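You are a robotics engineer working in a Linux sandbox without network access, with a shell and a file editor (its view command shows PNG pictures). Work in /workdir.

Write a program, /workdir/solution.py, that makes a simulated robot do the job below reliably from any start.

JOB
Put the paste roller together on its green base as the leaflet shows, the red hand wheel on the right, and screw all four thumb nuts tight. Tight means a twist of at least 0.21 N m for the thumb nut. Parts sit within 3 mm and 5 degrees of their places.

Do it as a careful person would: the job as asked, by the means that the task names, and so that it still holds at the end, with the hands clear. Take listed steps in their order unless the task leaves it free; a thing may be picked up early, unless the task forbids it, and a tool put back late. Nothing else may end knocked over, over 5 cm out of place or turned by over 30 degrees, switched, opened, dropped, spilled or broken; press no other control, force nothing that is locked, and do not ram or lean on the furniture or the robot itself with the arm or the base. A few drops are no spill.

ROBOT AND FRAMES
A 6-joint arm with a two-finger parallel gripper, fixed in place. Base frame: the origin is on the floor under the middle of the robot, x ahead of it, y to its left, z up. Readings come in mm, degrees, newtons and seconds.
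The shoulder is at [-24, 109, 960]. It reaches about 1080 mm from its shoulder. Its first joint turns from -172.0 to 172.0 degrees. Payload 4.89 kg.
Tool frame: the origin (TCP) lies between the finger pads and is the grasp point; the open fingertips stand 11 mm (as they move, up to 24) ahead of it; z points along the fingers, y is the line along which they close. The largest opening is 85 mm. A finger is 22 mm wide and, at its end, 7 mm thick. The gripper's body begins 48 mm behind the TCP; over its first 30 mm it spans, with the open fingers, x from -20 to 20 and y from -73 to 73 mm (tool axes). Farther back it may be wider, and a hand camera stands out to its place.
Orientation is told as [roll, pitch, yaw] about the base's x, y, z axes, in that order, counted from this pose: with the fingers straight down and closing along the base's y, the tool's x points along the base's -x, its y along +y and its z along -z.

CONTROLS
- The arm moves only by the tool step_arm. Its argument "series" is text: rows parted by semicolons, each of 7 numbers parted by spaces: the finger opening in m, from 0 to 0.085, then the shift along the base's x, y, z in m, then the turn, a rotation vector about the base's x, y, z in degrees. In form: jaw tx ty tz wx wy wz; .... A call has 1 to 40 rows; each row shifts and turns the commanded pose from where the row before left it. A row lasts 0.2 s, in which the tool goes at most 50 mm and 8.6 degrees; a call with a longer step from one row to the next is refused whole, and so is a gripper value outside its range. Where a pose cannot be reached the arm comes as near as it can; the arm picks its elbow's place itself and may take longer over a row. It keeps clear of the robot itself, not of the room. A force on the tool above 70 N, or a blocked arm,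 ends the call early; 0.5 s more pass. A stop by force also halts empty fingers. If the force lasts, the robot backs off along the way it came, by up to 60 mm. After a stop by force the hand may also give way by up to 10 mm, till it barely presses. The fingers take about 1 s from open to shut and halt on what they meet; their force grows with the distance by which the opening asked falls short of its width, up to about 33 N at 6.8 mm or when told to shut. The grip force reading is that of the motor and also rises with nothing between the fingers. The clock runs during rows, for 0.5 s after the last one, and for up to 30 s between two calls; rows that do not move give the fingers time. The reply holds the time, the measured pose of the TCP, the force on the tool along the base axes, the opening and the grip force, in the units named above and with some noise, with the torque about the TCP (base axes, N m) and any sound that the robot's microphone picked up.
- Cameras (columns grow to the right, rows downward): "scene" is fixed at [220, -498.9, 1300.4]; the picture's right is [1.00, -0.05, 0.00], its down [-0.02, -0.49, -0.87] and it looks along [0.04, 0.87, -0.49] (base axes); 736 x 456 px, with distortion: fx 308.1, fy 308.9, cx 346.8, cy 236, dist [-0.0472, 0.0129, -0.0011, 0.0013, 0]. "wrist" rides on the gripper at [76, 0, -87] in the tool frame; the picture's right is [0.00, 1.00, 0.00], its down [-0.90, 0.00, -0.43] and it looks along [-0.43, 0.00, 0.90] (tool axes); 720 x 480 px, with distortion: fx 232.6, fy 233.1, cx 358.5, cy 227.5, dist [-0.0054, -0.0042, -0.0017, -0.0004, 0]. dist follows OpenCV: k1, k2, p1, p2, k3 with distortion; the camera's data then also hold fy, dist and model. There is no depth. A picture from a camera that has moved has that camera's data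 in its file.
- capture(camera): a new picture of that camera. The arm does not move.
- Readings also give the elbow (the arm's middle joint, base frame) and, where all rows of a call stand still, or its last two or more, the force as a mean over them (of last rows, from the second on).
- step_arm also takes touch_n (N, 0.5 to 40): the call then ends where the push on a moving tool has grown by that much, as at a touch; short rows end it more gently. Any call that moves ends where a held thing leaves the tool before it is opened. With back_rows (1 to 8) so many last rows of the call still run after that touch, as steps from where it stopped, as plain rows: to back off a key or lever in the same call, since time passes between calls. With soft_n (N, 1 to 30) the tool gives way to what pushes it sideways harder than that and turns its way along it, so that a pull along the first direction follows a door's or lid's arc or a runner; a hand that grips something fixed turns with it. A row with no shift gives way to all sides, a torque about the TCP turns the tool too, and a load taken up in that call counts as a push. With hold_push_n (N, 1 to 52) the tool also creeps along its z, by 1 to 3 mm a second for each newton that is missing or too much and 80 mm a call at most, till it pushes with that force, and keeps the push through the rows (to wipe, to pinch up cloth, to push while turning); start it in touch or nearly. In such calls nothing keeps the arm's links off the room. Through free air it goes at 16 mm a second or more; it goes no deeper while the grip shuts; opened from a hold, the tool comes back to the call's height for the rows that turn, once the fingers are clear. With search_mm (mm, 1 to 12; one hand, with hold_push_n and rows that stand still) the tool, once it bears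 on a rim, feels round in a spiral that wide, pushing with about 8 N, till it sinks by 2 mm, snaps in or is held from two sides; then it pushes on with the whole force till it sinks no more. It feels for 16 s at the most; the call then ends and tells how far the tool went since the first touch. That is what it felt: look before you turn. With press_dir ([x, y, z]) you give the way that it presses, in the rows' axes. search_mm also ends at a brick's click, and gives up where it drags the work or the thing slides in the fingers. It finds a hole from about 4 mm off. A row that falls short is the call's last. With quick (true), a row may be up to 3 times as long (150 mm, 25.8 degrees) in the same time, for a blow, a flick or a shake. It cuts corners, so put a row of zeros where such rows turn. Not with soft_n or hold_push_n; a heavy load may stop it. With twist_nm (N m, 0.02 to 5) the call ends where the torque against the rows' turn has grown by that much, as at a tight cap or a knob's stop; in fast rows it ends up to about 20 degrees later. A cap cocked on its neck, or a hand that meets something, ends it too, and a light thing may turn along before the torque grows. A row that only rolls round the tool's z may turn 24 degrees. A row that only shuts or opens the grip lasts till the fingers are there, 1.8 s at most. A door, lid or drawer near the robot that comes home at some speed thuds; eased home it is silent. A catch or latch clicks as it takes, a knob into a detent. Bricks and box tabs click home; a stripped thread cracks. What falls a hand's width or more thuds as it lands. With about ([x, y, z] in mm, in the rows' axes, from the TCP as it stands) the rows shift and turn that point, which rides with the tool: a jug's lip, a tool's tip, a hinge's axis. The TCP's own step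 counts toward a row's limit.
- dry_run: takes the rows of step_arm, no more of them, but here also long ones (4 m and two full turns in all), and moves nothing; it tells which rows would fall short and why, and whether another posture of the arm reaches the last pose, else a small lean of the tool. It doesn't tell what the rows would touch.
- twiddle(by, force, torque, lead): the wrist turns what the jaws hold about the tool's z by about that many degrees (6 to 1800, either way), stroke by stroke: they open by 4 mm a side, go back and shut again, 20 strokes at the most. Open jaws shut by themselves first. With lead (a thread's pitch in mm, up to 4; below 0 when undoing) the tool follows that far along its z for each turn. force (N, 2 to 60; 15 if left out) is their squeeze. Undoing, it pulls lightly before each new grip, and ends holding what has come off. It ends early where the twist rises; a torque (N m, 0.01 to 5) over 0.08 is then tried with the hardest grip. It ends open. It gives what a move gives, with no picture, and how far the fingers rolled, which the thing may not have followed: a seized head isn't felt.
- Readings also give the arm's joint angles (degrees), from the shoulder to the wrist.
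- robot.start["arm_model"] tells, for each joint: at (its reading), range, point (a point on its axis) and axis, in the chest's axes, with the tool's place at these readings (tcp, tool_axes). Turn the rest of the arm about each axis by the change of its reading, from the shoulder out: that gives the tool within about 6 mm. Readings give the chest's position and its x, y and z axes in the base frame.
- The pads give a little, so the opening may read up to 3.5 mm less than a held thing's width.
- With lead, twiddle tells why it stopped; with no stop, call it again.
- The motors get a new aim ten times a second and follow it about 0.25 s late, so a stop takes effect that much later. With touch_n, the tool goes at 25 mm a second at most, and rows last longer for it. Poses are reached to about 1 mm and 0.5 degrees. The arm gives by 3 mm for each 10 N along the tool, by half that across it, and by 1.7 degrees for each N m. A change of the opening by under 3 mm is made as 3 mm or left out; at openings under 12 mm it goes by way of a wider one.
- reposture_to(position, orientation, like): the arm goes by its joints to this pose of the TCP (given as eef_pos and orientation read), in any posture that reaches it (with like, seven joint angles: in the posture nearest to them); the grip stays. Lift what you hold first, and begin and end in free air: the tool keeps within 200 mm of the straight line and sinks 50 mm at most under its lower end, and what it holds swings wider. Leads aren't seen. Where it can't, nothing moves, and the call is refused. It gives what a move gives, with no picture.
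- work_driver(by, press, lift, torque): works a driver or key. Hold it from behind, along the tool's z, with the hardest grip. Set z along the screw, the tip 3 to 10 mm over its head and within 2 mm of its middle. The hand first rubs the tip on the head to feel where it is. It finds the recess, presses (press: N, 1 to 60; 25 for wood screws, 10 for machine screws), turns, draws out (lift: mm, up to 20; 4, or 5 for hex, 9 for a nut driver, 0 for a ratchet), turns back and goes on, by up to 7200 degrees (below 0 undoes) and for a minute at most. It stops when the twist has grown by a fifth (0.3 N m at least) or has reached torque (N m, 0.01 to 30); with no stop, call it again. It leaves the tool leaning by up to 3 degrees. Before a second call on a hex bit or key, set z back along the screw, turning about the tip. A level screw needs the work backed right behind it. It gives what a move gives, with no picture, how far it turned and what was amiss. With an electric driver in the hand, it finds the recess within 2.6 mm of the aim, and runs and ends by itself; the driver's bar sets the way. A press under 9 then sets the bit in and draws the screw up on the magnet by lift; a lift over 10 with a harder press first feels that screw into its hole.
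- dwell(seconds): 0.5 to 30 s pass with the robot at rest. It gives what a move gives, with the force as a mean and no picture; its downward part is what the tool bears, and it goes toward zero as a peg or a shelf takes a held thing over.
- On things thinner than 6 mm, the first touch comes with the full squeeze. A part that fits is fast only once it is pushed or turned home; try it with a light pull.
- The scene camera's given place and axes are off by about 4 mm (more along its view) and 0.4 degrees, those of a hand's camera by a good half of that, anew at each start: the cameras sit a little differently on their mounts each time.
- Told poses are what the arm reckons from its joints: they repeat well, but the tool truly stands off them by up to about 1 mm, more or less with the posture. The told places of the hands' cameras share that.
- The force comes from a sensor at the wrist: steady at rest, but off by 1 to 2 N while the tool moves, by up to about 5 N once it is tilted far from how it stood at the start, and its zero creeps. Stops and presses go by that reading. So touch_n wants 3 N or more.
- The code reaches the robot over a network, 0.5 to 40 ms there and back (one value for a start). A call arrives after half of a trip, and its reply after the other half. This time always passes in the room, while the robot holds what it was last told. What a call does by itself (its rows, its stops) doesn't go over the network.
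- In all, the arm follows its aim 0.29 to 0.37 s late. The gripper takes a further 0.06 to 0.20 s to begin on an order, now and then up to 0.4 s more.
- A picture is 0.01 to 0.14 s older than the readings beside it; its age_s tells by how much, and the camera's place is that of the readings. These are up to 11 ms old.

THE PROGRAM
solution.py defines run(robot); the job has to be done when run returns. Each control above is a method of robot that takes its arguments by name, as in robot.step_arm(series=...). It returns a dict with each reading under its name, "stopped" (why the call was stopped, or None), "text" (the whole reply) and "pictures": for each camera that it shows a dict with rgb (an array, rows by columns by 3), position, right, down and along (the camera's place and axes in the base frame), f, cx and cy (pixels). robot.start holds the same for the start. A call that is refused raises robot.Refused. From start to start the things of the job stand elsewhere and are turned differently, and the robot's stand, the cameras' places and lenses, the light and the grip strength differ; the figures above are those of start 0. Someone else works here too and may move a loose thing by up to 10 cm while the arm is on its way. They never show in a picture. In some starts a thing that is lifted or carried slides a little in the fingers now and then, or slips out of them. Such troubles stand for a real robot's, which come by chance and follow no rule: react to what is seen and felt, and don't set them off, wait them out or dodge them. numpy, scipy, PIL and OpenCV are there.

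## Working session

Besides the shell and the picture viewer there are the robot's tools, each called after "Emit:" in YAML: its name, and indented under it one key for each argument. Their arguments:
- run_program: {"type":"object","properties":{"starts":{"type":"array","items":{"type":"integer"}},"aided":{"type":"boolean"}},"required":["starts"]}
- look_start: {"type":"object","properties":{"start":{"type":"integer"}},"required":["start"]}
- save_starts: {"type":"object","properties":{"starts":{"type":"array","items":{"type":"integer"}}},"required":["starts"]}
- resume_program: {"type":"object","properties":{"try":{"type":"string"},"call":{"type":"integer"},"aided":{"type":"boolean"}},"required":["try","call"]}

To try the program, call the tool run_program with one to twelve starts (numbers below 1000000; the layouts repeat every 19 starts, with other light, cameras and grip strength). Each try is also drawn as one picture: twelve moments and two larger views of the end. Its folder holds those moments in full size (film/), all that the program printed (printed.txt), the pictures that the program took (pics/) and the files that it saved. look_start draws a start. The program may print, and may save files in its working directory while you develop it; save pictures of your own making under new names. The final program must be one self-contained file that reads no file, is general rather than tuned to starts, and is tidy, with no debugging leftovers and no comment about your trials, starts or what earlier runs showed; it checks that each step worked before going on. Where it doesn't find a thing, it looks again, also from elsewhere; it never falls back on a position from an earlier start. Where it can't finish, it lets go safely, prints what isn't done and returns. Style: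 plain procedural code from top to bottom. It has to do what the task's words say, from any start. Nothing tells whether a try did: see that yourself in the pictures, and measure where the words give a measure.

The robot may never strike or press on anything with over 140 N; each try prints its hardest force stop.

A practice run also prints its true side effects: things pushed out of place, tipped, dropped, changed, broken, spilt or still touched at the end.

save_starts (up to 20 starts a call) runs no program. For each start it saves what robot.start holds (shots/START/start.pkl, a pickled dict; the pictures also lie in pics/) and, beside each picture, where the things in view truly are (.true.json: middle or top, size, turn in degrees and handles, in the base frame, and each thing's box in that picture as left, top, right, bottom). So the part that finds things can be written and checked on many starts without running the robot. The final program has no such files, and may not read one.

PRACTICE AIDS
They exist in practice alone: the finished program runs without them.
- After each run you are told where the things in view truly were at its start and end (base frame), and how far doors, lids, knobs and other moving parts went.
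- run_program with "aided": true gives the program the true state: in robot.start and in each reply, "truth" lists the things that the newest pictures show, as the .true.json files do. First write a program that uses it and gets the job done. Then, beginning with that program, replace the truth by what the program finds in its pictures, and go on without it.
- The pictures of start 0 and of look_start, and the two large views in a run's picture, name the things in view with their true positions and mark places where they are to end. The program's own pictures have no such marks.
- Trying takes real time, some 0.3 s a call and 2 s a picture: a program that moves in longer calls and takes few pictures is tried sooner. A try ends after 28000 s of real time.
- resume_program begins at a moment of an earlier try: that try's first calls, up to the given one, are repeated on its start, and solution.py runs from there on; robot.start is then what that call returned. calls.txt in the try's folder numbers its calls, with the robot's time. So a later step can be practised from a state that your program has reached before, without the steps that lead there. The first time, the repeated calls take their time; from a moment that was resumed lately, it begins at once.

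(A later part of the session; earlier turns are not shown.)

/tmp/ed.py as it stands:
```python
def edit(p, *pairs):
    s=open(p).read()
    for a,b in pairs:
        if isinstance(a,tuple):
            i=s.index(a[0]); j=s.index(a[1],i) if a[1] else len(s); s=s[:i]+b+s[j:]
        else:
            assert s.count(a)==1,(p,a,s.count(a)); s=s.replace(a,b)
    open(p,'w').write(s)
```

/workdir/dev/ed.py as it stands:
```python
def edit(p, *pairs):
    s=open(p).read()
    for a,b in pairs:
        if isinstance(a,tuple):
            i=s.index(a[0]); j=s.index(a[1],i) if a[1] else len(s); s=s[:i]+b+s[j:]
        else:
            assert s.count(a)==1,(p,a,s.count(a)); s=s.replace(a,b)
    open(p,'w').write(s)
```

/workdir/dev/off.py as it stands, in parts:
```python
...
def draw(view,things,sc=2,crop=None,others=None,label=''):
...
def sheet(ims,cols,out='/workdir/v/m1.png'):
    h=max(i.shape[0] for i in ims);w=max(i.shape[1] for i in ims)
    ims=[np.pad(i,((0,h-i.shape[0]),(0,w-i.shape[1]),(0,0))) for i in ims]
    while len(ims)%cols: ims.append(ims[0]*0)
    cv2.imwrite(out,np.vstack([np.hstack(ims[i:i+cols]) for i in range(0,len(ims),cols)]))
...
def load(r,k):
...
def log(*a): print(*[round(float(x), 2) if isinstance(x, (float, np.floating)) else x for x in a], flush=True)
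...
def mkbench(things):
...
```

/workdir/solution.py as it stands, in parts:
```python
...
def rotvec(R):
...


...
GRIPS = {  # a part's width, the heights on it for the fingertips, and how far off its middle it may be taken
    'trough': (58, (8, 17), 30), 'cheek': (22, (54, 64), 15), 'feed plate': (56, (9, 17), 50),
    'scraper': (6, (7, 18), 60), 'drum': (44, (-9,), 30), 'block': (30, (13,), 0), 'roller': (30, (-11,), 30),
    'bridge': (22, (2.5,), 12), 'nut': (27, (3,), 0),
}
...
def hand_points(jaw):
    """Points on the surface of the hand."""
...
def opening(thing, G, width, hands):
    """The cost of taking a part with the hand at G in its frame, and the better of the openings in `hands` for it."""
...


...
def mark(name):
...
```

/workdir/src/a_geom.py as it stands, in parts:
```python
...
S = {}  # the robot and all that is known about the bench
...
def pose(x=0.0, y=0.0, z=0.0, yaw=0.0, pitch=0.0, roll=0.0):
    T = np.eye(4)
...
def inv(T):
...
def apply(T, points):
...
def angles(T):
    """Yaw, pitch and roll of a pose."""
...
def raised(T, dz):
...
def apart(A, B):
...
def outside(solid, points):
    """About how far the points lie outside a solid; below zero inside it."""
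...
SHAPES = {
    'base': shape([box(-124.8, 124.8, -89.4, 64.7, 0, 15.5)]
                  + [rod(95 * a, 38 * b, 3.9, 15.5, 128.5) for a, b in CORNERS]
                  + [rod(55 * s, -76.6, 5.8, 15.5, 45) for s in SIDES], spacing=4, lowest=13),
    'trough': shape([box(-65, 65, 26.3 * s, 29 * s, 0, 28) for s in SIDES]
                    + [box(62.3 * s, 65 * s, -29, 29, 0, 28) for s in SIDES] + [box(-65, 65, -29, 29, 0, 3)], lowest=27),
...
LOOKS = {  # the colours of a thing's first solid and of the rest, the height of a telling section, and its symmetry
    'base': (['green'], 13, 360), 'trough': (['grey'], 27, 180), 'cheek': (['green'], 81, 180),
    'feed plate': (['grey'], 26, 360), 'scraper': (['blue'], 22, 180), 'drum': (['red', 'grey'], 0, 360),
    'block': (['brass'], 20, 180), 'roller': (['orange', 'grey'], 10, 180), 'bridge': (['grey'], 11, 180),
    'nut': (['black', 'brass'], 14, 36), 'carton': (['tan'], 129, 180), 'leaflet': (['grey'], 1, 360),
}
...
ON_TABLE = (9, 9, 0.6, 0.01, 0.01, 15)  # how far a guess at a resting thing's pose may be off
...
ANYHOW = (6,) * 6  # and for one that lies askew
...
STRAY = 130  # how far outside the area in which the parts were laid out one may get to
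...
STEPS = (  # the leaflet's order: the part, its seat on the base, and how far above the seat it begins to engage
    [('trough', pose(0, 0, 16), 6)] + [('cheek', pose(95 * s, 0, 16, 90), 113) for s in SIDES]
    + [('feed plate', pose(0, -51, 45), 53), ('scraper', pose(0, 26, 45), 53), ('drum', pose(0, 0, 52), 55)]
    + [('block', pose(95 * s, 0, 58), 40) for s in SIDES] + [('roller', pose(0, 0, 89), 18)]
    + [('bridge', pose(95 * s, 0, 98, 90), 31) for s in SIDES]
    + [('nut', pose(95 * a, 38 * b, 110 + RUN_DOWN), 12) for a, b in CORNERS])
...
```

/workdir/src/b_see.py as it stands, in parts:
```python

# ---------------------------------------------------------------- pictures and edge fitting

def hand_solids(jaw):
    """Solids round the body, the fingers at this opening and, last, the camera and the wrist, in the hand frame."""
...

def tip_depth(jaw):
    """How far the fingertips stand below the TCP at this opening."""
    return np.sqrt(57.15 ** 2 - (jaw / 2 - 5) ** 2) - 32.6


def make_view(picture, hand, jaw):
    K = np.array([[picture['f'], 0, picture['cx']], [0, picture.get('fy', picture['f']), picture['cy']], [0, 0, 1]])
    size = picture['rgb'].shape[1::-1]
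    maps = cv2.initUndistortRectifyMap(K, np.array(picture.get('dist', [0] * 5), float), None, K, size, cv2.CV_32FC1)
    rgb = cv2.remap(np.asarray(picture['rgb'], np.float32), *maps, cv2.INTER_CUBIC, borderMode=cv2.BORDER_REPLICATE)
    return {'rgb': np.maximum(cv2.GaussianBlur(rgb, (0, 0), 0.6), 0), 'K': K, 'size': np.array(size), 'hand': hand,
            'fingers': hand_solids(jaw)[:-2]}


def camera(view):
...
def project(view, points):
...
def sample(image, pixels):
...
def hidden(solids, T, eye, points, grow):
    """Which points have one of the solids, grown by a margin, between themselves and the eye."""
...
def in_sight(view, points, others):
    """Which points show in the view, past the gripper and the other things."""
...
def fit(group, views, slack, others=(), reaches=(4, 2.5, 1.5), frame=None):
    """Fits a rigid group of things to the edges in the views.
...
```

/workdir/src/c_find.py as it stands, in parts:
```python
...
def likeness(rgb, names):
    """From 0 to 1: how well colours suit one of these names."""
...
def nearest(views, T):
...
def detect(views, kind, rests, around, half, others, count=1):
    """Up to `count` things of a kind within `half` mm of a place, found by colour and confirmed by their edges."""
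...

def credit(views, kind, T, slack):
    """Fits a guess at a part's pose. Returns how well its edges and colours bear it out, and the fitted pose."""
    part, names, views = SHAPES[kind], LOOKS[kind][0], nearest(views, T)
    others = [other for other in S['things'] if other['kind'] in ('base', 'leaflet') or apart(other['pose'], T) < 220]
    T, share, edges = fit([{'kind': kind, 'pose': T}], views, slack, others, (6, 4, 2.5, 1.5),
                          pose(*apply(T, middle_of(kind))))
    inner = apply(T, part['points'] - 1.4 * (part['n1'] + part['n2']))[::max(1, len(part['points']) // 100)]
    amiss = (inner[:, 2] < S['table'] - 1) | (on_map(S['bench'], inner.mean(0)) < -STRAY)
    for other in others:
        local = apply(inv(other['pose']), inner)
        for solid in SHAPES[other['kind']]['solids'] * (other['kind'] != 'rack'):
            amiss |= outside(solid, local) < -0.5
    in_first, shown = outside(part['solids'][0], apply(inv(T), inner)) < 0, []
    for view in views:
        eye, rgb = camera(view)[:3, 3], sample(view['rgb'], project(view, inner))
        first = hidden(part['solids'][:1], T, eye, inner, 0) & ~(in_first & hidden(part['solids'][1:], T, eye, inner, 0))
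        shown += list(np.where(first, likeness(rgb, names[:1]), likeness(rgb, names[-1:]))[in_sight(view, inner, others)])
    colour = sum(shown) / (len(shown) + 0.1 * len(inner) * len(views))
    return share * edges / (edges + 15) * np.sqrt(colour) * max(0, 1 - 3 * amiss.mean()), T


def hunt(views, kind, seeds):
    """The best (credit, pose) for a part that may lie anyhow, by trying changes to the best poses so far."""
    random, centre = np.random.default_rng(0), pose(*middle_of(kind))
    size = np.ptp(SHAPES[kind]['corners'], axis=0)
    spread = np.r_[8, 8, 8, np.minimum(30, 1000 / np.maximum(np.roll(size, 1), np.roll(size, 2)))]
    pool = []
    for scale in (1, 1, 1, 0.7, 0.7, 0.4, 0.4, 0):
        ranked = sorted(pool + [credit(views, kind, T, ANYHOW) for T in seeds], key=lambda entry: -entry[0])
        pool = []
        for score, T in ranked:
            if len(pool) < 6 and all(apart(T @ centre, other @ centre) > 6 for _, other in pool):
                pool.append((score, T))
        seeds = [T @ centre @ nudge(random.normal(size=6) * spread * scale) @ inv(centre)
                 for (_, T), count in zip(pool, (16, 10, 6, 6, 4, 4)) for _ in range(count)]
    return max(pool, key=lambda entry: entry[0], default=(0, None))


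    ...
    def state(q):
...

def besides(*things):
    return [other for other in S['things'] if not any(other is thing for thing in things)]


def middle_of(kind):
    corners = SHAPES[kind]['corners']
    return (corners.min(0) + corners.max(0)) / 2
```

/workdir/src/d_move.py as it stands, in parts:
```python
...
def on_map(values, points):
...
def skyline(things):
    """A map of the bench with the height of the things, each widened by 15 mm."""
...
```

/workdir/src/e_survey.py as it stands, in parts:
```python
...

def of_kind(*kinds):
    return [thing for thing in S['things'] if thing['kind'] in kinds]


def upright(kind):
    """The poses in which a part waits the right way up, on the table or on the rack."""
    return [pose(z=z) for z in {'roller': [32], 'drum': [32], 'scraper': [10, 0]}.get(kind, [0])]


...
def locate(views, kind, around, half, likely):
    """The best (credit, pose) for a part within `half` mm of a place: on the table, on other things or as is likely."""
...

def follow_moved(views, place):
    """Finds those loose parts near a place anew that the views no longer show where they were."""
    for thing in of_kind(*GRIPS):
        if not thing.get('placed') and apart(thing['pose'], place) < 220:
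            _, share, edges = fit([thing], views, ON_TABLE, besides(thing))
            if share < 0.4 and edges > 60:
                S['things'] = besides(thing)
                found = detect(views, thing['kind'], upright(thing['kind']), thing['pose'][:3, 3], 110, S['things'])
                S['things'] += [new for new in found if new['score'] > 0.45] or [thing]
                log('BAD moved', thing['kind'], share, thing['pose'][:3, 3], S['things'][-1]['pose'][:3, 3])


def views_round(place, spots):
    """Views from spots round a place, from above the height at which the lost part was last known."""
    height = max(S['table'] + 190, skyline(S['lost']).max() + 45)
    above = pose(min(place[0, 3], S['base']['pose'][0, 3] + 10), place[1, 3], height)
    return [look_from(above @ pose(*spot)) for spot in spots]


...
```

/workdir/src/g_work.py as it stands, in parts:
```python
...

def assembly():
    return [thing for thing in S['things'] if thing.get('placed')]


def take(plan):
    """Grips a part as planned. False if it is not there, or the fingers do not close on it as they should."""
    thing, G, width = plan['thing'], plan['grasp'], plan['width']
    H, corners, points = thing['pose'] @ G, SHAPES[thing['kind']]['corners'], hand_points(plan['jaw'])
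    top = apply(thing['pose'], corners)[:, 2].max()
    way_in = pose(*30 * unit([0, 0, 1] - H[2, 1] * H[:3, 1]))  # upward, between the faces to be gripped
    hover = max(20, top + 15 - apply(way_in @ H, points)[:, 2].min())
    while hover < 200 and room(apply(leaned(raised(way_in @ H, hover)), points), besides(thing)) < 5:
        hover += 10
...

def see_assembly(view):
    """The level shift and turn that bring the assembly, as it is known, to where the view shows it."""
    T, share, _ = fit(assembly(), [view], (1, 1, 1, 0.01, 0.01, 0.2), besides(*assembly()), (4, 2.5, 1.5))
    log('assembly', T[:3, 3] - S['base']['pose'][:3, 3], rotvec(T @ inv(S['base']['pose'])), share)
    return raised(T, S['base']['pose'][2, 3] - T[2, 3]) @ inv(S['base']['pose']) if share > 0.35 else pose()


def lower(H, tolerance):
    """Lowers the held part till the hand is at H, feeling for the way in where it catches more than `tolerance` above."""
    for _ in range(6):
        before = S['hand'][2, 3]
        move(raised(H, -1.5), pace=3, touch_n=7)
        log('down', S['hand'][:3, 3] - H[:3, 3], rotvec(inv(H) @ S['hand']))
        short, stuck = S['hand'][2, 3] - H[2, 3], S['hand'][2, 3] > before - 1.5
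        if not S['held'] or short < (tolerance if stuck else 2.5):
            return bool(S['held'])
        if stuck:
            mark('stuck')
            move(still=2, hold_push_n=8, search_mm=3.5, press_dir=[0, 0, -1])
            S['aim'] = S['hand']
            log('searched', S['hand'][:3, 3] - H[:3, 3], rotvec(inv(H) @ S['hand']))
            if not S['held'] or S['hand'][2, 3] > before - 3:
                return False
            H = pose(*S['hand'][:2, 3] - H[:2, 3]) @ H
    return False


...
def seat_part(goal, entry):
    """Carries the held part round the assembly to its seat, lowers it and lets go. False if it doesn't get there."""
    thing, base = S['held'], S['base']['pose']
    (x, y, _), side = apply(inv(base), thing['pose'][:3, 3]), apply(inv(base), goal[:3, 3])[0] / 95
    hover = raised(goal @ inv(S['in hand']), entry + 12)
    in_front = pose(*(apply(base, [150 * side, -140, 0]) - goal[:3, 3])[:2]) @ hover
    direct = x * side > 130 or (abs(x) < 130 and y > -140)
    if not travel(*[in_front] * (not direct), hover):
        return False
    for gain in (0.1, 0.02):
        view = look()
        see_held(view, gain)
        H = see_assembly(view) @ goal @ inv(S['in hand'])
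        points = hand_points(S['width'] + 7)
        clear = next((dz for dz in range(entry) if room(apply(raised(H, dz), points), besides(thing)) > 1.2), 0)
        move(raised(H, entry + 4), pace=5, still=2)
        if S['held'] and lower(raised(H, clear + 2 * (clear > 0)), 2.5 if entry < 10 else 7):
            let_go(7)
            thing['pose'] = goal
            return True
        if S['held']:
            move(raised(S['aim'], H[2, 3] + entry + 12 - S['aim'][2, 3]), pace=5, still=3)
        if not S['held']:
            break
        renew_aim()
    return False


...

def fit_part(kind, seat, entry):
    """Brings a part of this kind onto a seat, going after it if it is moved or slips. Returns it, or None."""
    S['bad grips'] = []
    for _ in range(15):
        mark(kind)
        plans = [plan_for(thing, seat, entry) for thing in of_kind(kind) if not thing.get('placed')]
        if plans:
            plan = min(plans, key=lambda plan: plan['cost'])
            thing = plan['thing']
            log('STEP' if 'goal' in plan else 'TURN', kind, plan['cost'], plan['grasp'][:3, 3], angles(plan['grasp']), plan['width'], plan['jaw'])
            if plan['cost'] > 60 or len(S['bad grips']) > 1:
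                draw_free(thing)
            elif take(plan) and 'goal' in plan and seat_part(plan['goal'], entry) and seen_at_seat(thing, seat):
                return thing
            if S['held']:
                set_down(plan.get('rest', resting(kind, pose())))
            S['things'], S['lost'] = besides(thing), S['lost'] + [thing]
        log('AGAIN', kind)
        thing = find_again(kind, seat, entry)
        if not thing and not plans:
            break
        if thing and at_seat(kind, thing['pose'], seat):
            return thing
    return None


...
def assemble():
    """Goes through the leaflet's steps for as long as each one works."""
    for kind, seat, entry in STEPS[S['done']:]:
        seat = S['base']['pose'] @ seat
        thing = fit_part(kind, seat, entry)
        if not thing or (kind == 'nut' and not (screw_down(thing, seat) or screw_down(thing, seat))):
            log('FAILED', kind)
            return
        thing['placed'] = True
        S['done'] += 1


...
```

```bash
cd /workdir && for s in 11 10; do f=runs/025_start$s/log.txt; n=$(grep -n 'PUT bridge' $f | head -1 | cut -d: -f1); tail -n +$n $f | grep -E 'pic|^locate|^found|TRUE|MARK|flips' | head -14 | sed 's/  */ /g' | cut -c1-170; echo; done; cat dev/off.py; cat dev/t19.py; head -5 dev/show.py
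```

```text
 .pic 81
TRUE held off bridge [-0.29 -0.81 -2.14] tilt 90
 .pic 82
TRUE new ('bridge', 770.0, -87.0, 792.0, -120.0, 90) rel [ 121.27 -186.21 51.58]
 .pic 83
 .pic 84
MARK locate bridge call 269
locate bridge 0.37 [645.27 4.99 750.87] [-89.85 -0. 90. ] 0.54 [918.94 43.48 821.55] [99.48 -5.06 64.15]
 .pic 85
 .pic 86
flips bridge [ 3.25 11.51 11.51 3.25]
found bridge [925.83 43.77 823.11] [95.11 -1.14 63.71] 0.73
MARK bridge call 273
 .pic 87


"""offline helpers: loads src/*.py into this namespace"""
import glob,pickle,os,time,sys
exec(compile(''.join(open(f).read() for f in sorted(glob.glob('/workdir/src/*.py'))),'SRC','exec'))
np.set_printoptions(precision=2,suppress=True,linewidth=170)
TRUTH=pickle.load(open('/workdir/dev/all_truth.pkl','rb'))
NAMES={'paste roller base':'base','side cheek':'cheek','bearing block':'block','paste trough':'trough','paste drum':'drum','rubber roller':'roller','thumb nut':'nut'}
def true_things(i):
    out=[]
    for t in TRUTH[i%19]:
        k=NAMES.get(t['name'],t['name']);c=t['centre'];T=pose(c[0],c[1],c[2] if k in('drum','roller') else t['foot_top_z'][0],t['yaw'])
        T=T@{'base':pose(0,12.5),'cheek':pose(yaw=90),'bridge':pose(yaw=90),'drum':pose(-8.5),'nut':pose(yaw=18)}.get(k,np.eye(4))
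        out.append({'kind':k,'pose':T})
    return out
def told(P):
    C=np.eye(4);C[:3,:3]=Rotation.from_matrix(np.c_[P['right'],P['down'],P['along']]).as_matrix();C[:3,3]=P['position'];return C
def eef(l): return pose(*l['eef_pos'],*l['orientation'][::-1])
_s=0.4305;_c=np.sqrt(1-_s*_s)
M0=np.eye(4);M0[:3,:3]=np.array([[0,1,0],[_c,0,_s],[_s,0,-_c]]).T;M0[:3,3]=[-75.7,0,87.9]
def survey_views(i,mode='eef'):
    V=[]
    for r in pickle.load(open(f'/workdir/runs/008_start{i}/survey.pkl','rb')):
        P=r['pictures']['wrist'];H=told(P)@inv(M0)
        if mode=='eef': H=eef(r['last'])
        if mode=='mix': H[:3,3]=r['last']['eef_pos']
        V.append(make_view(P,H,85))
    return V
def draw(view,things,sc=2,crop=None,others=None,label=''):
    im=cv2.resize(np.clip(view['rgb'][:,:,::-1]*1.25,0,255).astype(np.uint8),None,fx=sc,fy=sc,interpolation=cv2.INTER_CUBIC)
    for t in things:
        idx=visible_edges(view,t['kind'],t['pose'],[o for o in (things if others is None else others) if o is not t])
        if not len(idx): continue
        px=project(view,apply(t['pose'],SHAPES[t['kind']]['points'][idx]));pl,w=find_edges(view,t['kind'],t['pose'],idx,1.5)
        e=edge_errors(inv(camera(view))@t['pose'],SHAPES[t['kind']]['points'][idx],pl)
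        for p,ww,ee in zip(px,w,e): cv2.circle(im,tuple(np.round(((p+0.5)*sc-0.5)*8).astype(int)),8,(0,255,0) if ww>0.4 and abs(ee)<0.8 else (255,0,255),-1,cv2.LINE_AA,3)
    im=im[::-1,::-1]
    if crop: im=im[int(crop[1]*sc):int(crop[3]*sc),int(crop[0]*sc):int(crop[2]*sc)]
    return cv2.putText(im.copy(),label,(4,16),0,0.5,(0,255,255))
def sheet(ims,cols,out='/workdir/v/m1.png'):
    h=max(i.shape[0] for i in ims);w=max(i.shape[1] for i in ims)
    ims=[np.pad(i,((0,h-i.shape[0]),(0,w-i.shape[1]),(0,0))) for i in ims]
    while len(ims)%cols: ims.append(ims[0]*0)
    cv2.imwrite(out,np.vstack([np.hstack(ims[i:i+cols]) for i in range(0,len(ims),cols)]))
SURV=(0,2,5,6,9,10,11,12,14,15,17,18)
def close7():
    V={}
    for f in [f for f in sorted(glob.glob('/workdir/runs/005_start7/*.pkl')) if not os.path.basename(f).startswith(('leaf','base_l','base_r','base_f'))]+sorted(glob.glob('/workdir/runs/006_start7/*.pkl')):
        P=pickle.load(open(f,'rb'))['pictures']['wrist'];V[os.path.basename(f)[:-4]]=make_view(P,told(P)@inv(M0),85)
    S['mount']=M0@nudge([2.01,-1.333,-4.335,0.14,-0.088,-0.053])
    return V
def survey(i):
    V=survey_views(i);S['mount'],d=pickle.load(open(f'/workdir/dev/cal_{i}_eef.pkl','rb'));TT=true_things(i)
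    for t in TT: t['pose'][:3,3]+=d
    S['table']=740+d[2]
    return V,TT
import json
def rundir(r): return glob.glob('/workdir/runs/%s*'%r if '_' not in r else '/workdir/runs/%s_start%s'%tuple(r.split('_')))[0]
def state(r,k): S.setdefault('bench',np.zeros((320,320)));S.setdefault('lost',[]);S.update(pickle.loads(pickle.load(open(rundir(r)+'/rec.pkl','rb'))[k]))
def load(r,k):
    state(r,k);f=[f for f in sorted(glob.glob(rundir(r)+'/pics/*wrist.png')) if '/000_' not in f][k]
    P=json.load(open(f[:-3]+'json'));P['rgb']=cv2.imread(f)[:,:,::-1]
    return make_view(P,S['hand'],S['width'])
def log(*a): print(*[round(float(x), 2) if isinstance(x, (float, np.floating)) else x for x in a], flush=True)
def mark(*a): pass
def mkbench(things):
    outline = cv2.convexHull(cells(np.array([t['pose'][:3, 3] for t in things if t['kind'] not in ('leaflet','carton','rack')])))
    S['bench'] = np.array([[5 * cv2.pointPolygonTest(outline, (x, y), True) for x in range(320)] for y in range(320)])
    S['bench'][skyline(of_kind('leaflet')) > S['table'] + 80] = -2 * STRAY
"""replays the first-stage locate calls of old runs"""
from off import *
import re
jobs=[]
for d in sorted(glob.glob('/workdir/runs/020*')+glob.glob('/workdir/runs/019_start35')):
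    r=os.path.basename(d).replace('start','');pic=0;first=False;n=0
    for l in open(d+'/log.txt'):
        if '.pic' in l: pic=int(l.split()[-1])
        if l.startswith('AGAIN'): first=True
        if l.startswith('MARK locate') and first:
            first=False;n+=1
            if (r,n) not in (('020_7',2),('020_7',3),('020_7',4)) and not (r=='020_14' and n>1): jobs.append((r,pic,l[12:l.index(' call')]))
for r,pic,kind in jobs[int(sys.argv[1])::2]:
    state(r,11);mkbench(S['things']);B=S['bench']
    V=[load(r,k) for k in range(pic-2,pic+1)];S['bench']=B
    place=V[-1]['hand']@pose(45,0,-150);k,seat,entry=STEPS[S['done']];seat=S['base']['pose']@seat
    import off;off.log=lambda *a:a[0]!='locate' and print(*a)
    follow_moved(V,place)
    s,T=locate(V,kind,place[:3,3],160,[seat,seat]+[raised(seat,dz) for dz in range(10,entry+1,10)])
    c=apply(T,middle_of(kind));tr=[(np.linalg.norm(c-t['centre']),t['tilt']) for t in S['truth'] if kind in t['name'] and 'base' not in t['name']]
    print(r,pic,kind,round(s,2),round(credit(V[:2],kind,T,(0.3,)*6)[0],2),'tilt',round(np.degrees(np.arccos(T[2,2].clip(-1,1)))),'true',np.round(min(tr,default=(-1,-1))),flush=True)
"""show.py run pics [scale x0 y0 x1 y1] : pictures with the state known at the next picture (suffix r: raw, b: state before)"""
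from off import *
r=sys.argv[1];ims=[];sc=float(sys.argv[3]) if len(sys.argv)>3 else 1.3;crop=list(map(int,sys.argv[4:8])) or (60,60,660,480)
for a in sys.argv[2].split(','):
    k=int(a.rstrip('rb'));v=load(r,k);held=S['held'] and [t is S['held'] for t in S['things']].index(True);ih=S.get('in hand')tail: invalid number of lines: ‘+’
```

```bash
cd /workdir && f=runs/025_start10/log.txt; n=$(grep -n 'STEP bridge' $f | head -1 | cut -d: -f1); tail -n +$n $f | grep -E 'pic|^locate|^found|TRUE|MARK|flips|BAD|left the' | head -22 | sed 's/  */ /g' | cut -c1-150; cat > dev/t22.py <<'E'
from off import *
V=[load('025_11',k) for k in (82,83,84)]
L=S['lost'][-1];print(L['pose'][:3,3],angles(L['pose']))
s,T=credit(V,'bridge',L['pose'],ON_TABLE);print(s,apply(T,middle_of('bridge')),angles(T))
print(fit([{'kind':'bridge','pose':T}],V,ON_TABLE,S['things'])[1:])
s,T2=credit(V,'bridge',L['pose'],ANYHOW);print(s,apply(T2,middle_of('bridge')),angles(T2))
sheet([draw(v,[{'kind':'bridge','pose':T}],2.2,(260,150,460,420)) for v in V],3)
E
cd dev && python t22.py
```

```text
 .pic 62
 .pic 63
BAD luck: dropped bridge row 10 [ 20.51 -108.92 110.08]
 .pic 64
TRUE new ('bridge', 703.0, 19.0, 789.0, -88.0, 63) rel [ 42.87 -97.28 49.38]
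 .pic 65
 .pic 66
MARK locate bridge call 214
locate bridge 0.11 [691.1 42.8 823.72] [-1.08 -0.2 -0. ] 0.5 [834.72 80.14 800.39] [73.59 14.72 59.19]
 .pic 67
 .pic 68
flips bridge [-16.47 -6.42 -6.42 -16.47]
found not bridge [839.13 79.2 802.1 ] [74.94 9.13 57.89] 0.04
 .pic 69
 .pic 70
 .pic 71
MARK locate bridge call 224
locate bridge 0.28 [890.59 1.73 750.49] [89.93 -0. 90. ] 0.57 [880.92 22.93 768.95] [93.91 -5.42 56.35]
 .pic 72
 .pic 73
flips bridge [89.46 88.53 88.53 89.46]
found bridge [885.92 22.96 772.26] [93.91 -5.42 56.35] 0.49
[764.65 -82.41 792.99] [-10.25  89.84  19.64]
0.267834276501589 [770.24 -86.15 792.66] [-10.71  89.84  19.53]
(np.float32(0.5961951), 405)
0.2984924029424555 [770.71 -86.53 792.72] [-34.59  88.9   -3.63]
```

View /workdir/v/m1.png

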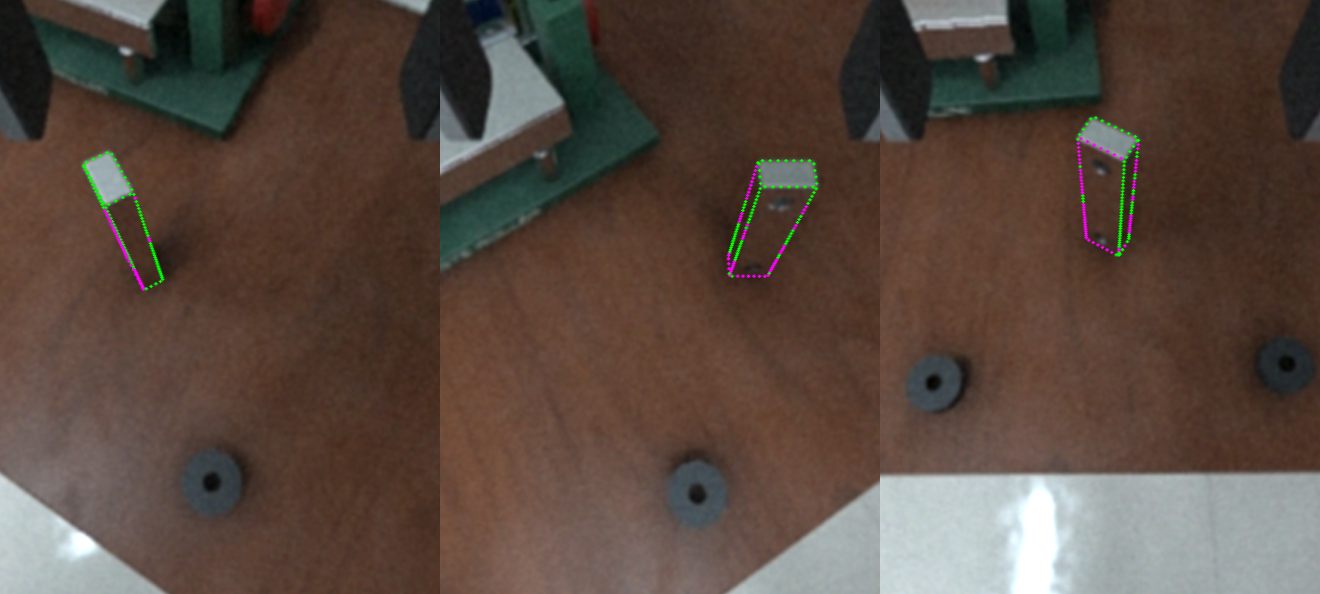

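```bash
cd /workdir && cat > /tmp/e1.py <<'E'
from ed import edit
edit('src/c_find.py',(('def credit(','def hunt('),'''def colour_share(views, kind, T, others):
    """How much of a part at T has its colours in the views.

    Bright metal is grey only where it faces up, and grey counts for little in front of other grey things.
    """
    part, names = SHAPES[kind], LOOKS[kind][0]
    metal = names == ['grey']
    own = (part['points'] - 1.4 * (part['n1'] + part['n2']))[
        np.maximum(part['n1'] @ T[2, :3], part['n2'] @ T[2, :3]) > (0.55 if metal else -2)]
    own = own[::max(1, len(own) // 100)]
    inner, in_first, shown = apply(T, own), outside(part['solids'][0], own) < 0, []
    for view in views:
        eye, rgb = camera(view)[:3, 3], sample(view['rgb'], project(view, inner))
        first = hidden(part['solids'][:1], T, eye, inner, 0) & ~(in_first & hidden(part['solids'][1:], T, eye, inner, 0))
        alike = np.where(first, likeness(rgb, names[:1]), likeness(rgb, names[-1:]))
        for other in others:
            if metal and 'grey' in LOOKS.get(other['kind'], [()])[0]:
                before = hidden(SHAPES[other['kind']]['solids'], other['pose'], eye, 2 * inner - eye, 2)
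                alike[before] = np.minimum(alike[before], 0.3)
        shown += list(alike[in_sight(view, inner, others)])
    return sum(shown) / (len(shown) + 0.1 * len(inner) * len(views))


def credit(views, kind, T, slack):
    """Fits a guess at a part's pose. Returns how well its edges and colours bear it out, and the fitted pose."""
    part, views = SHAPES[kind], nearest(views, T)
    others = [other for other in S['things'] if other['kind'] in ('base', 'leaflet') or apart(other['pose'], T) < 220]
    T, share, edges = fit([{'kind': kind, 'pose': T}], views, slack, others, (6, 4, 2.5, 1.5),
                          pose(*apply(T, middle_of(kind))))
    inner = apply(T, part['points'] - 1.4 * (part['n1'] + part['n2']))[::max(1, len(part['points']) // 100)]
    amiss = (inner[:, 2] < S['table'] - 1) | (on_map(S['bench'], inner.mean(0)) < -STRAY)
    for other in others:
        local = apply(inv(other['pose']), inner)
        for solid in SHAPES[other['kind']]['solids'] * (other['kind'] != 'rack'):
            amiss |= outside(solid, local) < -0.5
    return share * edges / (edges + 15) * np.sqrt(colour_share(views, kind, T, others)) * max(0, 1 - 3 * amiss.mean()), T


'''))
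E
PYTHONPATH=dev python /tmp/e1.py
cat > dev/t23.py <<'E'
"""replays first-stage locate calls (runs with S['lost']): t23.py GLOB KINDS PART"""
from off import *
import off
off.log=lambda *a:None
jobs=[]
for d in sorted(glob.glob('/workdir/runs/'+sys.argv[1])):
    r=os.path.basename(d).replace('start','');pic=0;first=False;n={}
    for l in open(d+'/log.txt'):
        if '.pic' in l: pic=int(l.split()[-1])
        if l.startswith('AGAIN'): first=True
        if l.startswith('MARK locate') and first:
            first=False;kind=l[12:l.index(' call')];n[kind]=n.get(kind,0)+1
            if kind in sys.argv[2] and n[kind]<4: jobs.append((r,pic,kind))
for r,pic,kind in jobs[int(sys.argv[3])::2]:
    S['lost']=[];state(r,11);mkbench(S['things']);B=S['bench']
    V=[load(r,k) for k in range(pic-2,pic+1)];S['bench']=B
    k,seat,entry=STEPS[S['done']];seat=S['base']['pose']@seat
    ok=isinstance(S['lost'],list) and S['lost']
    last=S['lost'][-1]['pose'] if ok else seat;place=last@pose(*middle_of(kind)) if ok else V[-1]['hand']@pose(45,0,-150)
    s,T=locate(V,kind,place[:3,3],160,[last]+[raised(seat,dz) for dz in range(0,entry+1,10)])
    c=apply(T,middle_of(kind));tr=[(np.linalg.norm(c-t['centre']),t['tilt']) for t in S.pop('truth',[]) if kind in t['name'] and 'base' not in t['name']]
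    print(r,pic,kind,round(s,2),c.round(),'tilt',round(np.degrees(np.arccos(T[2,2].clip(-1,1)))),'true',np.round(min(tr,default=(-1,-1))),flush=True)
E
cd dev; export OMP_NUM_THREADS=1; for p in 0 1; do timeout 560 python t23.py '02[0-5]*' 'bridge,trough,feed plate' $p > o$p.txt 2>&1 & done; wait; sort o0.txt o1.txt
```

```text
020_0 55 bridge 0.69 [803. -91. 746.] tilt 0 true [  1. 180.]
020_0 59 bridge 0.33 [779. 175. 816.] tilt 105 true [86.  0.]
020_0 63 bridge 0.73 [804. -91. 746.] tilt 5 true [  1. 180.]
020_2 15 trough 0.91 [589. 168. 761.] tilt 7 true [1. 7.]
020_2 32 feed plate 0.9 [589. -37. 760.] tilt 15 true [ 2. 14.]
020_2 61 bridge 0.9 [ 610. -108.  746.] tilt 0 true [1. 0.]
020_3 14 trough 0.74 [633. 129. 753.] tilt 0 true [1. 0.]
020_3 37 feed plate 0.82 [711. 142. 768.] tilt 39 true [ 1. 39.]
020_3 41 feed plate 0.85 [713. 142. 769.] tilt 44 true [ 0. 44.]
020_3 80 bridge 0.9 [722. 294. 746.] tilt 0 true [340.   0.]
020_3 89 bridge 0.9 [722. 299. 746.] tilt 0 true [  0. 180.]
020_4 103 bridge 0.82 [705. 308. 759.] tilt 15 true [  1. 165.]
020_7 27 feed plate 0.75 [735.  35. 767.] tilt 90 true [ 1. 90.]
020_7 34 feed plate 0.78 [735.  35. 767.] tilt 90 true [ 2. 90.]
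020_7 38 feed plate 0.69 [735.  36. 768.] tilt 90 true [ 1. 90.]
021_13 100 bridge 0.89 [ 762. -139.  745.] tilt 0 true [  1. 180.]
021_33 15 trough 0.84 [725. 208. 755.] tilt 176 true [1. 0.]
021_33 23 trough 0.77 [719. 170. 805.] tilt 90 true [ 1. 90.]
021_33 31 trough 0.88 [708. 230. 754.] tilt 180 true [  0. 180.]
021_9 15 trough 0.76 [678.  68. 754.] tilt 0 true [0. 0.]
022_49 15 trough 0.77 [936.  47. 774.] tilt 6 true [-1 -1]
022_53 50 bridge 0.91 [629. -99. 746.] tilt 0 true [-1 -1]
022_54 50 bridge 0.88 [ 920. -136.  746.] tilt 0 true [-1 -1]
022_56 26 feed plate 0.9 [ 645. -294.  753.] tilt 0 true [-1 -1]
023_1 27 feed plate 0.82 [790. -88. 766.] tilt 1 true [1. 0.]
023_3 14 trough 0.83 [610. 144. 753.] tilt 0 true [1. 0.]
023_3 37 feed plate 0.9 [651.  20. 762.] tilt 6 true [1. 6.]
025_10 66 bridge 0.37 [731. -33. 895.] tilt 88 true [122.  63.]
025_10 80 bridge 0.41 [808.  33. 895.] tilt 120 true [137.   0.]
025_10 98 bridge 0.43 [815. -59. 908.] tilt 85 true [182.  63.]
025_11 65 bridge 0.86 [ 785. -123.  747.] tilt 0 true [2. 0.]
025_11 76 bridge 0.82 [748. -73. 752.] tilt 90 true [ 2. 90.]
025_11 84 bridge 0.55 [770. -86. 792.] tilt 90 true [ 1. 90.]
025_13 69 bridge 0.9 [ 747. -163.  746.] tilt 0 true [1. 0.]
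025_14 27 feed plate 0.9 [ 800. -127.  756.] tilt 2 true [1. 2.]
025_14 69 bridge 0.88 [885.  -4. 746.] tilt 0 true [1. 0.]
025_14 74 bridge 0.89 [885. -39. 746.] tilt 0 true [1. 0.]
025_14 81 bridge 0.89 [882. -21. 746.] tilt 0 true [1. 0.]
025_16 15 trough 0.77 [715. 274. 754.] tilt 0 true [1. 0.]
025_16 34 feed plate 0.91 [ 789. -168.  753.] tilt 0 true [1. 0.]
025_17 100 bridge 0.88 [935. -19. 746.] tilt 0 true [  0. 180.]
025_17 89 bridge 0.91 [783. 131. 755.] tilt 9 true [1. 9.]
025_4 50 feed plate 0.91 [ 859. -110.  754.] tilt 0 true [1. 0.]
025_9 15 trough 0.87 [682.  83. 754.] tilt 177 true [1. 0.]
025_9 65 bridge 0.89 [718.  33. 747.] tilt 0 true [  1. 180.]
025_9 75 bridge 0.88 [717.  33. 747.] tilt 0 true [  1. 180.]
025_9 81 bridge 0.9 [717.  33. 747.] tilt 0 true [  1. 180.]
```

```bash
cd /workdir && cat > /tmp/e1.py <<'E'
from ed import edit
edit('src/c_find.py',("""    return share * edges / (edges + 15) * np.sqrt(colour_share(views, kind, T, others)) * max(0, 1 - 3 * amiss.mean()), T
""","""    afloat = max(0, (inner[:, 2] - on_map(skyline(others), inner)).min() - 4)
    possible = max(0, 1 - 3 * amiss.mean()) / (1 + (afloat / 20) ** 2)
    return possible * share * edges / (edges + 15) * np.sqrt(colour_share(views, kind, T, others)), T
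"""))
E
PYTHONPATH=dev python /tmp/e1.py
cd dev; export OMP_NUM_THREADS=1; time (for p in 0 1; do timeout 570 python t23.py '02[15]*' 'bridge,nut,cheek,block,drum,roller' $p > o$p.txt 2>&1 & done; wait); sort o0.txt o1.txt | sed 's/  */ /g; s/\[ /[/g; s/\.\([] ]\)/\1/g' | awk '{t=$(NF-1); sub(/\[/,"",t); if (t>3 || $4<0.55) print; else n++} END {print n, "fine"}'
```

```text
021_13 122 nut 0.41 [927 62 783] tilt 118 true [175 90]
021_13 148 nut 0.32 [820 32 833] tilt 78 true [47 0]
021_13 19 cheek 0.36 [786 179 828] tilt 84 true [112 28]
025_10 66 bridge 0.36 [732 -32 895] tilt 88 true [121 63]
025_10 80 bridge 0.41 [807 30 897] tilt 120 true [141 0]
025_10 98 bridge 0.44 [824 -57 901] tilt 85 true [181 63]
025_14 111 nut 0.73 [759 30 747] tilt 180 true [88 0]
025_17 38 drum 0.4 [856 325 799] tilt 15 true [32 22]
62 fine
real	9m30.015s
user	18m37.100s
sys	0m4.953s
```

```bash
cd /workdir && cat runs/019*/log.txt runs/02[2-5]*/log.txt | grep '^assembly' | awk '{print $NF}' | sort -n | awk '{a[NR]=$1} END {print NR, a[1],a[2],a[3],a[5],a[10],a[30],a[int(NR/2)]}'; cat runs/022*/log.txt runs/025*/log.txt | grep '^seated' | awk '{print $NF,$2}' | sort -n | head -8 | tr '\n' ';'; echo; cat runs/022*/log.txt | grep '^screwed' | awk '{print $NF,$2,$3}' | sort -n | head -5 | tr '\n' ';'; echo;  cat runs/022*/log.txt | grep '^refit' | awk '{print $(NF-1),$NF,$2}' | sort -n | head -12 | tr '\n' ';'; echo; cat runs/022*/log.txt | grep '^held' | awk '{print $NF}' | sort -n | head -8 | tr '\n' ';'; echo; cat runs/022*/log.txt | grep -B3 -A4 'MARK stuck' | grep -E '^(down|searched)' | sed 's/  */ /g' | cut -c1-42 | head -24 | paste - - -
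```

```text
455 0.55 0.56 0.58 0.59 0.61 0.64 0.73
0.69 roller;0.69 roller;0.7 roller;0.71 roller;0.72 nut;0.72 roller;0.72 roller;0.72 roller;
0.74 True 2376;0.77 True 2376;0.77 True 2376;0.78 True 2376;0.8 True 2376;
0.02 193 feed;0.06 56 nut;0.11 114 bridge;0.57 70 nut;0.7 120 nut;0.74 112 nut;0.74 70 nut;0.74 70 nut;0.76 202 roller;0.76 230 drum;0.77 112 nut;0.77 201 roller;
0.61;0.62;0.62;0.63;0.63;0.63;0.65;0.67;
down [ 0.43 0.28 93.89] [ 0.04 0.03 -0.21]	down [ 0.53 0.28 93.89] [ 0.04 0.03 -0.21]	searched [ 1.13 0.68 13.59] [-0.26 0.73 0.
down [-0.2 -0.4 0.19] [-0.16 -0.17 -0.42]	down [ 0.76 -0.03 94.02] [-0.21 -0.04 -0.1	down [ 0.86 -0.03 94.02] [-0.21 -0.04 -0.1
searched [ 2.06 -0.03 13.72] [0.39 1.06 0.	down [-0.2 -0.2 0.02] [-0.01 0.26 -0.07]	down [ 0.45 0.16 94.02] [-0.02 -0.28 -0.09
down [ 0.55 0.16 94.02] [-0.02 -0.28 -0.09	searched [ 0.95 -0.34 13.92] [ 0.18 0.82 -	down [ 0.2 0. -0.18] [-0.23 0.62 0.51]
down [ 0.68 0.4 93.48] [-0.01 -0.1 -0.36]	down [ 0.88 0.5 93.38] [-0.11 -0.1 -0.36]	searched [ 1.18 -0.5 13.38] [ 0.09 1.7 -0.
down [-0.5 -0.2 0.28] [ 0.21 -0.2 -0.16]	down [ 0.52 -0.28 12.84] [-0.1 -0.24 -0.12	down [ 0.52 -0.28 12.84] [-0.1 -0.24 -0.12
searched [ 0.32 -0.18 0.74] [-0. -0.14 0.2	down [-0.1 0. 0.74] [-0. -0.14 0.28]	down [0.8 0.02 5.25] [-0.02 -0.1 -0.2 ]
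down [0.6 0.22 4.85] [-0.12 -0.4 -0.1 ]	searched [-1.1 -0.08 0.45] [-0.02 0.8 0.1 	down [ 0.1 -0.2 0.55] [0.08 0.7 0.1 ]
```

```bash
cd /workdir && cat > /tmp/e1.py <<'E'
from ed import edit
edit('src/e_survey.py',(('def follow_moved','def views_round'),'''def follow_moved(views, place):
    """Finds the base and the loose parts near a place anew if the views no longer show them where they were."""
    groups = [assembly()] + [[thing] for thing in of_kind(*GRIPS) if not thing.get('placed')]
    for group in [group for group in groups if apart(group[0]['pose'], place) < 240]:
        kind, T, others = group[0]['kind'], group[0]['pose'], besides(*group)
        _, share, edges = fit(group, views, ON_TABLE, others)
        found = share < 0.4 and edges > 60 and detect(views, kind, upright(kind), T[:3, 3], 110, others)
        if found and found[0]['score'] > 0.45:
            log('BAD moved', kind, share, T[:3, 3], found[0]['pose'][:3, 3])
            for thing in group:
                thing['pose'] = found[0]['pose'] @ inv(T) @ thing['pose']


'''),(('def of_kind','def upright'),''))
edit('src/c_find.py',(('\n\ndef besides',None),''))
edit('src/g_work.py',(('def assembly','def take'),''),
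(('def see_assembly','def lower'),'''def see_assembly(view):
    """The level shift and turn that bring the assembly to where the view shows it. None if it isn't there."""
    T, share, _ = fit(assembly(), [view], (1, 1, 1, 0.01, 0.01, 0.2), besides(*assembly()))
    log('assembly', T[:3, 3] - S['base']['pose'][:3, 3], rotvec(T @ inv(S['base']['pose'])), share)
    return raised(T, S['base']['pose'][2, 3] - T[2, 3]) @ inv(S['base']['pose']) if share > 0.35 else None


'''),
("""        H = see_assembly(view) @ goal @ inv(S['in hand'])
        points = hand_points(S['width'] + 7)
""","""        shift = see_assembly(view)
        if shift is None:
            break
        H, points = shift @ goal @ inv(S['in hand']), hand_points(S['width'] + 7)
"""),
("def fit_part(kind, seat, entry):","def fit_part(kind, on_base, entry):"),
("        mark(kind)\n","        mark(kind)\n        seat = S['base']['pose'] @ on_base\n"),
(("    for kind, seat, entry in STEPS[S['done']:]:","        if not thing or"),"""    for kind, on_base, entry in STEPS[S['done']:]:
        thing = fit_part(kind, on_base, entry)
        seat = S['base']['pose'] @ on_base
"""))
edit('src/b_see.py',(('def tip_depth','def make_view'),''),
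("# ---------------------------------------------------------------- pictures and edge fitting\n\n",'''def middle_of(kind):
    corners = SHAPES[kind]['corners']
    return (corners.min(0) + corners.max(0)) / 2


def of_kind(*kinds):
    return [thing for thing in S['things'] if thing['kind'] in kinds]


def besides(*things):
    return [other for other in S['things'] if not any(other is thing for thing in things)]


def assembly():
    return [thing for thing in S['things'] if thing.get('placed')]


def tip_depth(jaw):
    """How far the fingertips stand below the TCP at this opening."""
    return np.sqrt(57.15 ** 2 - (jaw / 2 - 5) ** 2) - 32.6


'''),("def make_view","# ---------------------------------------------------------------- pictures and edge fitting\n\ndef make_view"))
E
PYTHONPATH=dev python /tmp/e1.py
cat > dev/final.sh <<'E'
#!/bin/bash
# the finished program: no log/mark lines, no wrapper
cd /workdir; cat src/*.py | grep -vE '^\s*(log|mark)\(' | sed "s/in STEPS\[S\['done'\]:\]:$/in STEPS:/" > solution.py; python -m py_compile solution.py && wc -l solution.py
E
chmod +x dev/final.sh; dev/final.sh
cat > dev/lint.py <<'E'
import ast,builtins,symtable
src=open('/workdir/solution.py').read();t=ast.parse(src)
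top=symtable.symtable(src,'s','exec');G={s.get_name() for s in top.get_symbols() if s.is_assigned() or s.is_imported()}
used={n.id for n in ast.walk(t) if isinstance(n,ast.Name) and isinstance(n.ctx,ast.Load)}
print('unused globals',G-used)
def walk(tb):
    for s in tb.get_symbols():
        if s.is_global() and s.get_name() not in G and not hasattr(builtins,s.get_name()): print('undefined',s.get_name(),tb.get_name())
    for c in tb.get_children(): walk(c)
walk(top)
for f in t.body:
    if isinstance(f,ast.FunctionDef):
        st={n.id for n in ast.walk(f) if isinstance(n,ast.Name) and isinstance(n.ctx,ast.Store)}|{a.arg for a in f.args.args}
        ld={n.id for n in ast.walk(f) if isinstance(n,ast.Name) and isinstance(n.ctx,ast.Load)}
        if st-ld-{'_'}: print('unused local',f.name,st-ld-{'_'})
        if st&G: print('shadows',f.name,st&G)
for i,l in enumerate(src.split('\n')):
    if len(l)>120: print(i+1,len(l),l)
E
python dev/lint.py
```

```text
1284 solution.py
unused globals {'run'}
shadows swing {'b', 'a'}
shadows prism {'k', 'b', 'a'}
shadows shape {'k', 'b', 'a', 's'}
shadows hand_solids {'s'}
shadows find_edges {'b', 'a'}
shadows overlap {'b', 'a'}
shadows calibrate {'k', 'move'}
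shadows move {'b', 'a'}
shadows sweep {'k'}
shadows draw_free {'k'}
shadows screw_down {'k', 's'}
115 123     """A part's solids, with points on its edges and its bores' rims; those above `lowest` show best when it is upright."""
127 121         rows += [np.r_[x + radius * c, y + radius * s, z, -s, c, 0, 0, 0, up, 0, 0, up, 0] for c, s in ring(0, 0, 1, 16)]
142 121                     + [box(62.3 * s, 65 * s, -29, 29, 0, 28) for s in SIDES] + [box(-65, 65, -29, 29, 0, 3)], lowest=27),
234 126                    prism(np.multiply(inner, [s, 1])[::s], -19.5, 19.5, 0), prism(np.multiply(outer, [s, 1])[::s], -14, 14, 0)]
363 122     return frame @ nudge(q) @ inv(frame) @ group[0]['pose'], agree.mean() / MIRRORING.get(group[0]['kind'], 1), len(agree)
483 121         first = hidden(part['solids'][:1], T, eye, inner, 0) & ~(in_first & hidden(part['solids'][1:], T, eye, inner, 0))
528 124     """Of a pose and its half turns about the part's axes, which all fill the same box, the one that most edges bear out."""
564 124         found = [(-1, pose(), SHAPES['open pads']['points'][index], *find_edges(pads, 'open pads', pose(), index, 1.5))] * 3
740 123                 T, share, _ = fit([{'kind': 'base', 'pose': T}], [view], (20, 20, 20, 0.01, 0.01, 9), (), (6, 4, 2.5, 1.5))
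757 127     return [look_from(middle @ pose(x, y)) for x, y in ((10, -200), (0, -380), (-170, -300), (-190, 0), (-170, 260), (0, 260))]
800 124     alike = [T @ centre @ pose(yaw=yaw, roll=roll) @ inv(centre) for roll in rolls for yaw in range(0, 360, LOOKS[kind][2])]
847 121         score, T = locate(views, kind, place[:3, 3], half, [last] + [raised(seat, dz) for dz in range(0, entry + 1, 10)])
953 121     It gets a quarter turn about the closing line or, if it stands on edge, is tipped sideways so far that it falls flat.
1009 124             places.append((strain(P @ inv(S['in hand']), points, others, 5) + crowding ** 2 + apart(P, S['hand']) / 200, P))
1047 125             S.update({'held': thing, 'held width': S['width'], 'in hand': inv(S['hand']) @ T, 'seen': inv(S['hand']) @ seen})
1057 122     starts = [between @ pose(0, 0, z, 0, pitch) @ inv(between) @ before for z in (0, -4, -8, -12) for pitch in (0, -5, 5)]
1072 122     """Lowers the held part till the hand is at H, feeling for the way in where it catches more than `tolerance` above."""
1141 126     shift = max(ring(0, 0, 45, 24), key=lambda way: sum(on_map(space, points[:, :2] + way * k).mean() for k in (0.3, 0.6, 1)))
1143 128     H = min((top @ pose(yaw=yaw, pitch=pitch) @ pose(z=tip_depth(0)) for yaw in range(-105, 106, 15) for pitch in (0, -15, 15)),
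1163 126     T, share, _ = best_fit(thing, [thing['pose']], [look_from(raised(S['aim'], S['table'] + 180 - S['aim'][2, 3]))], (2,) * 6)
```

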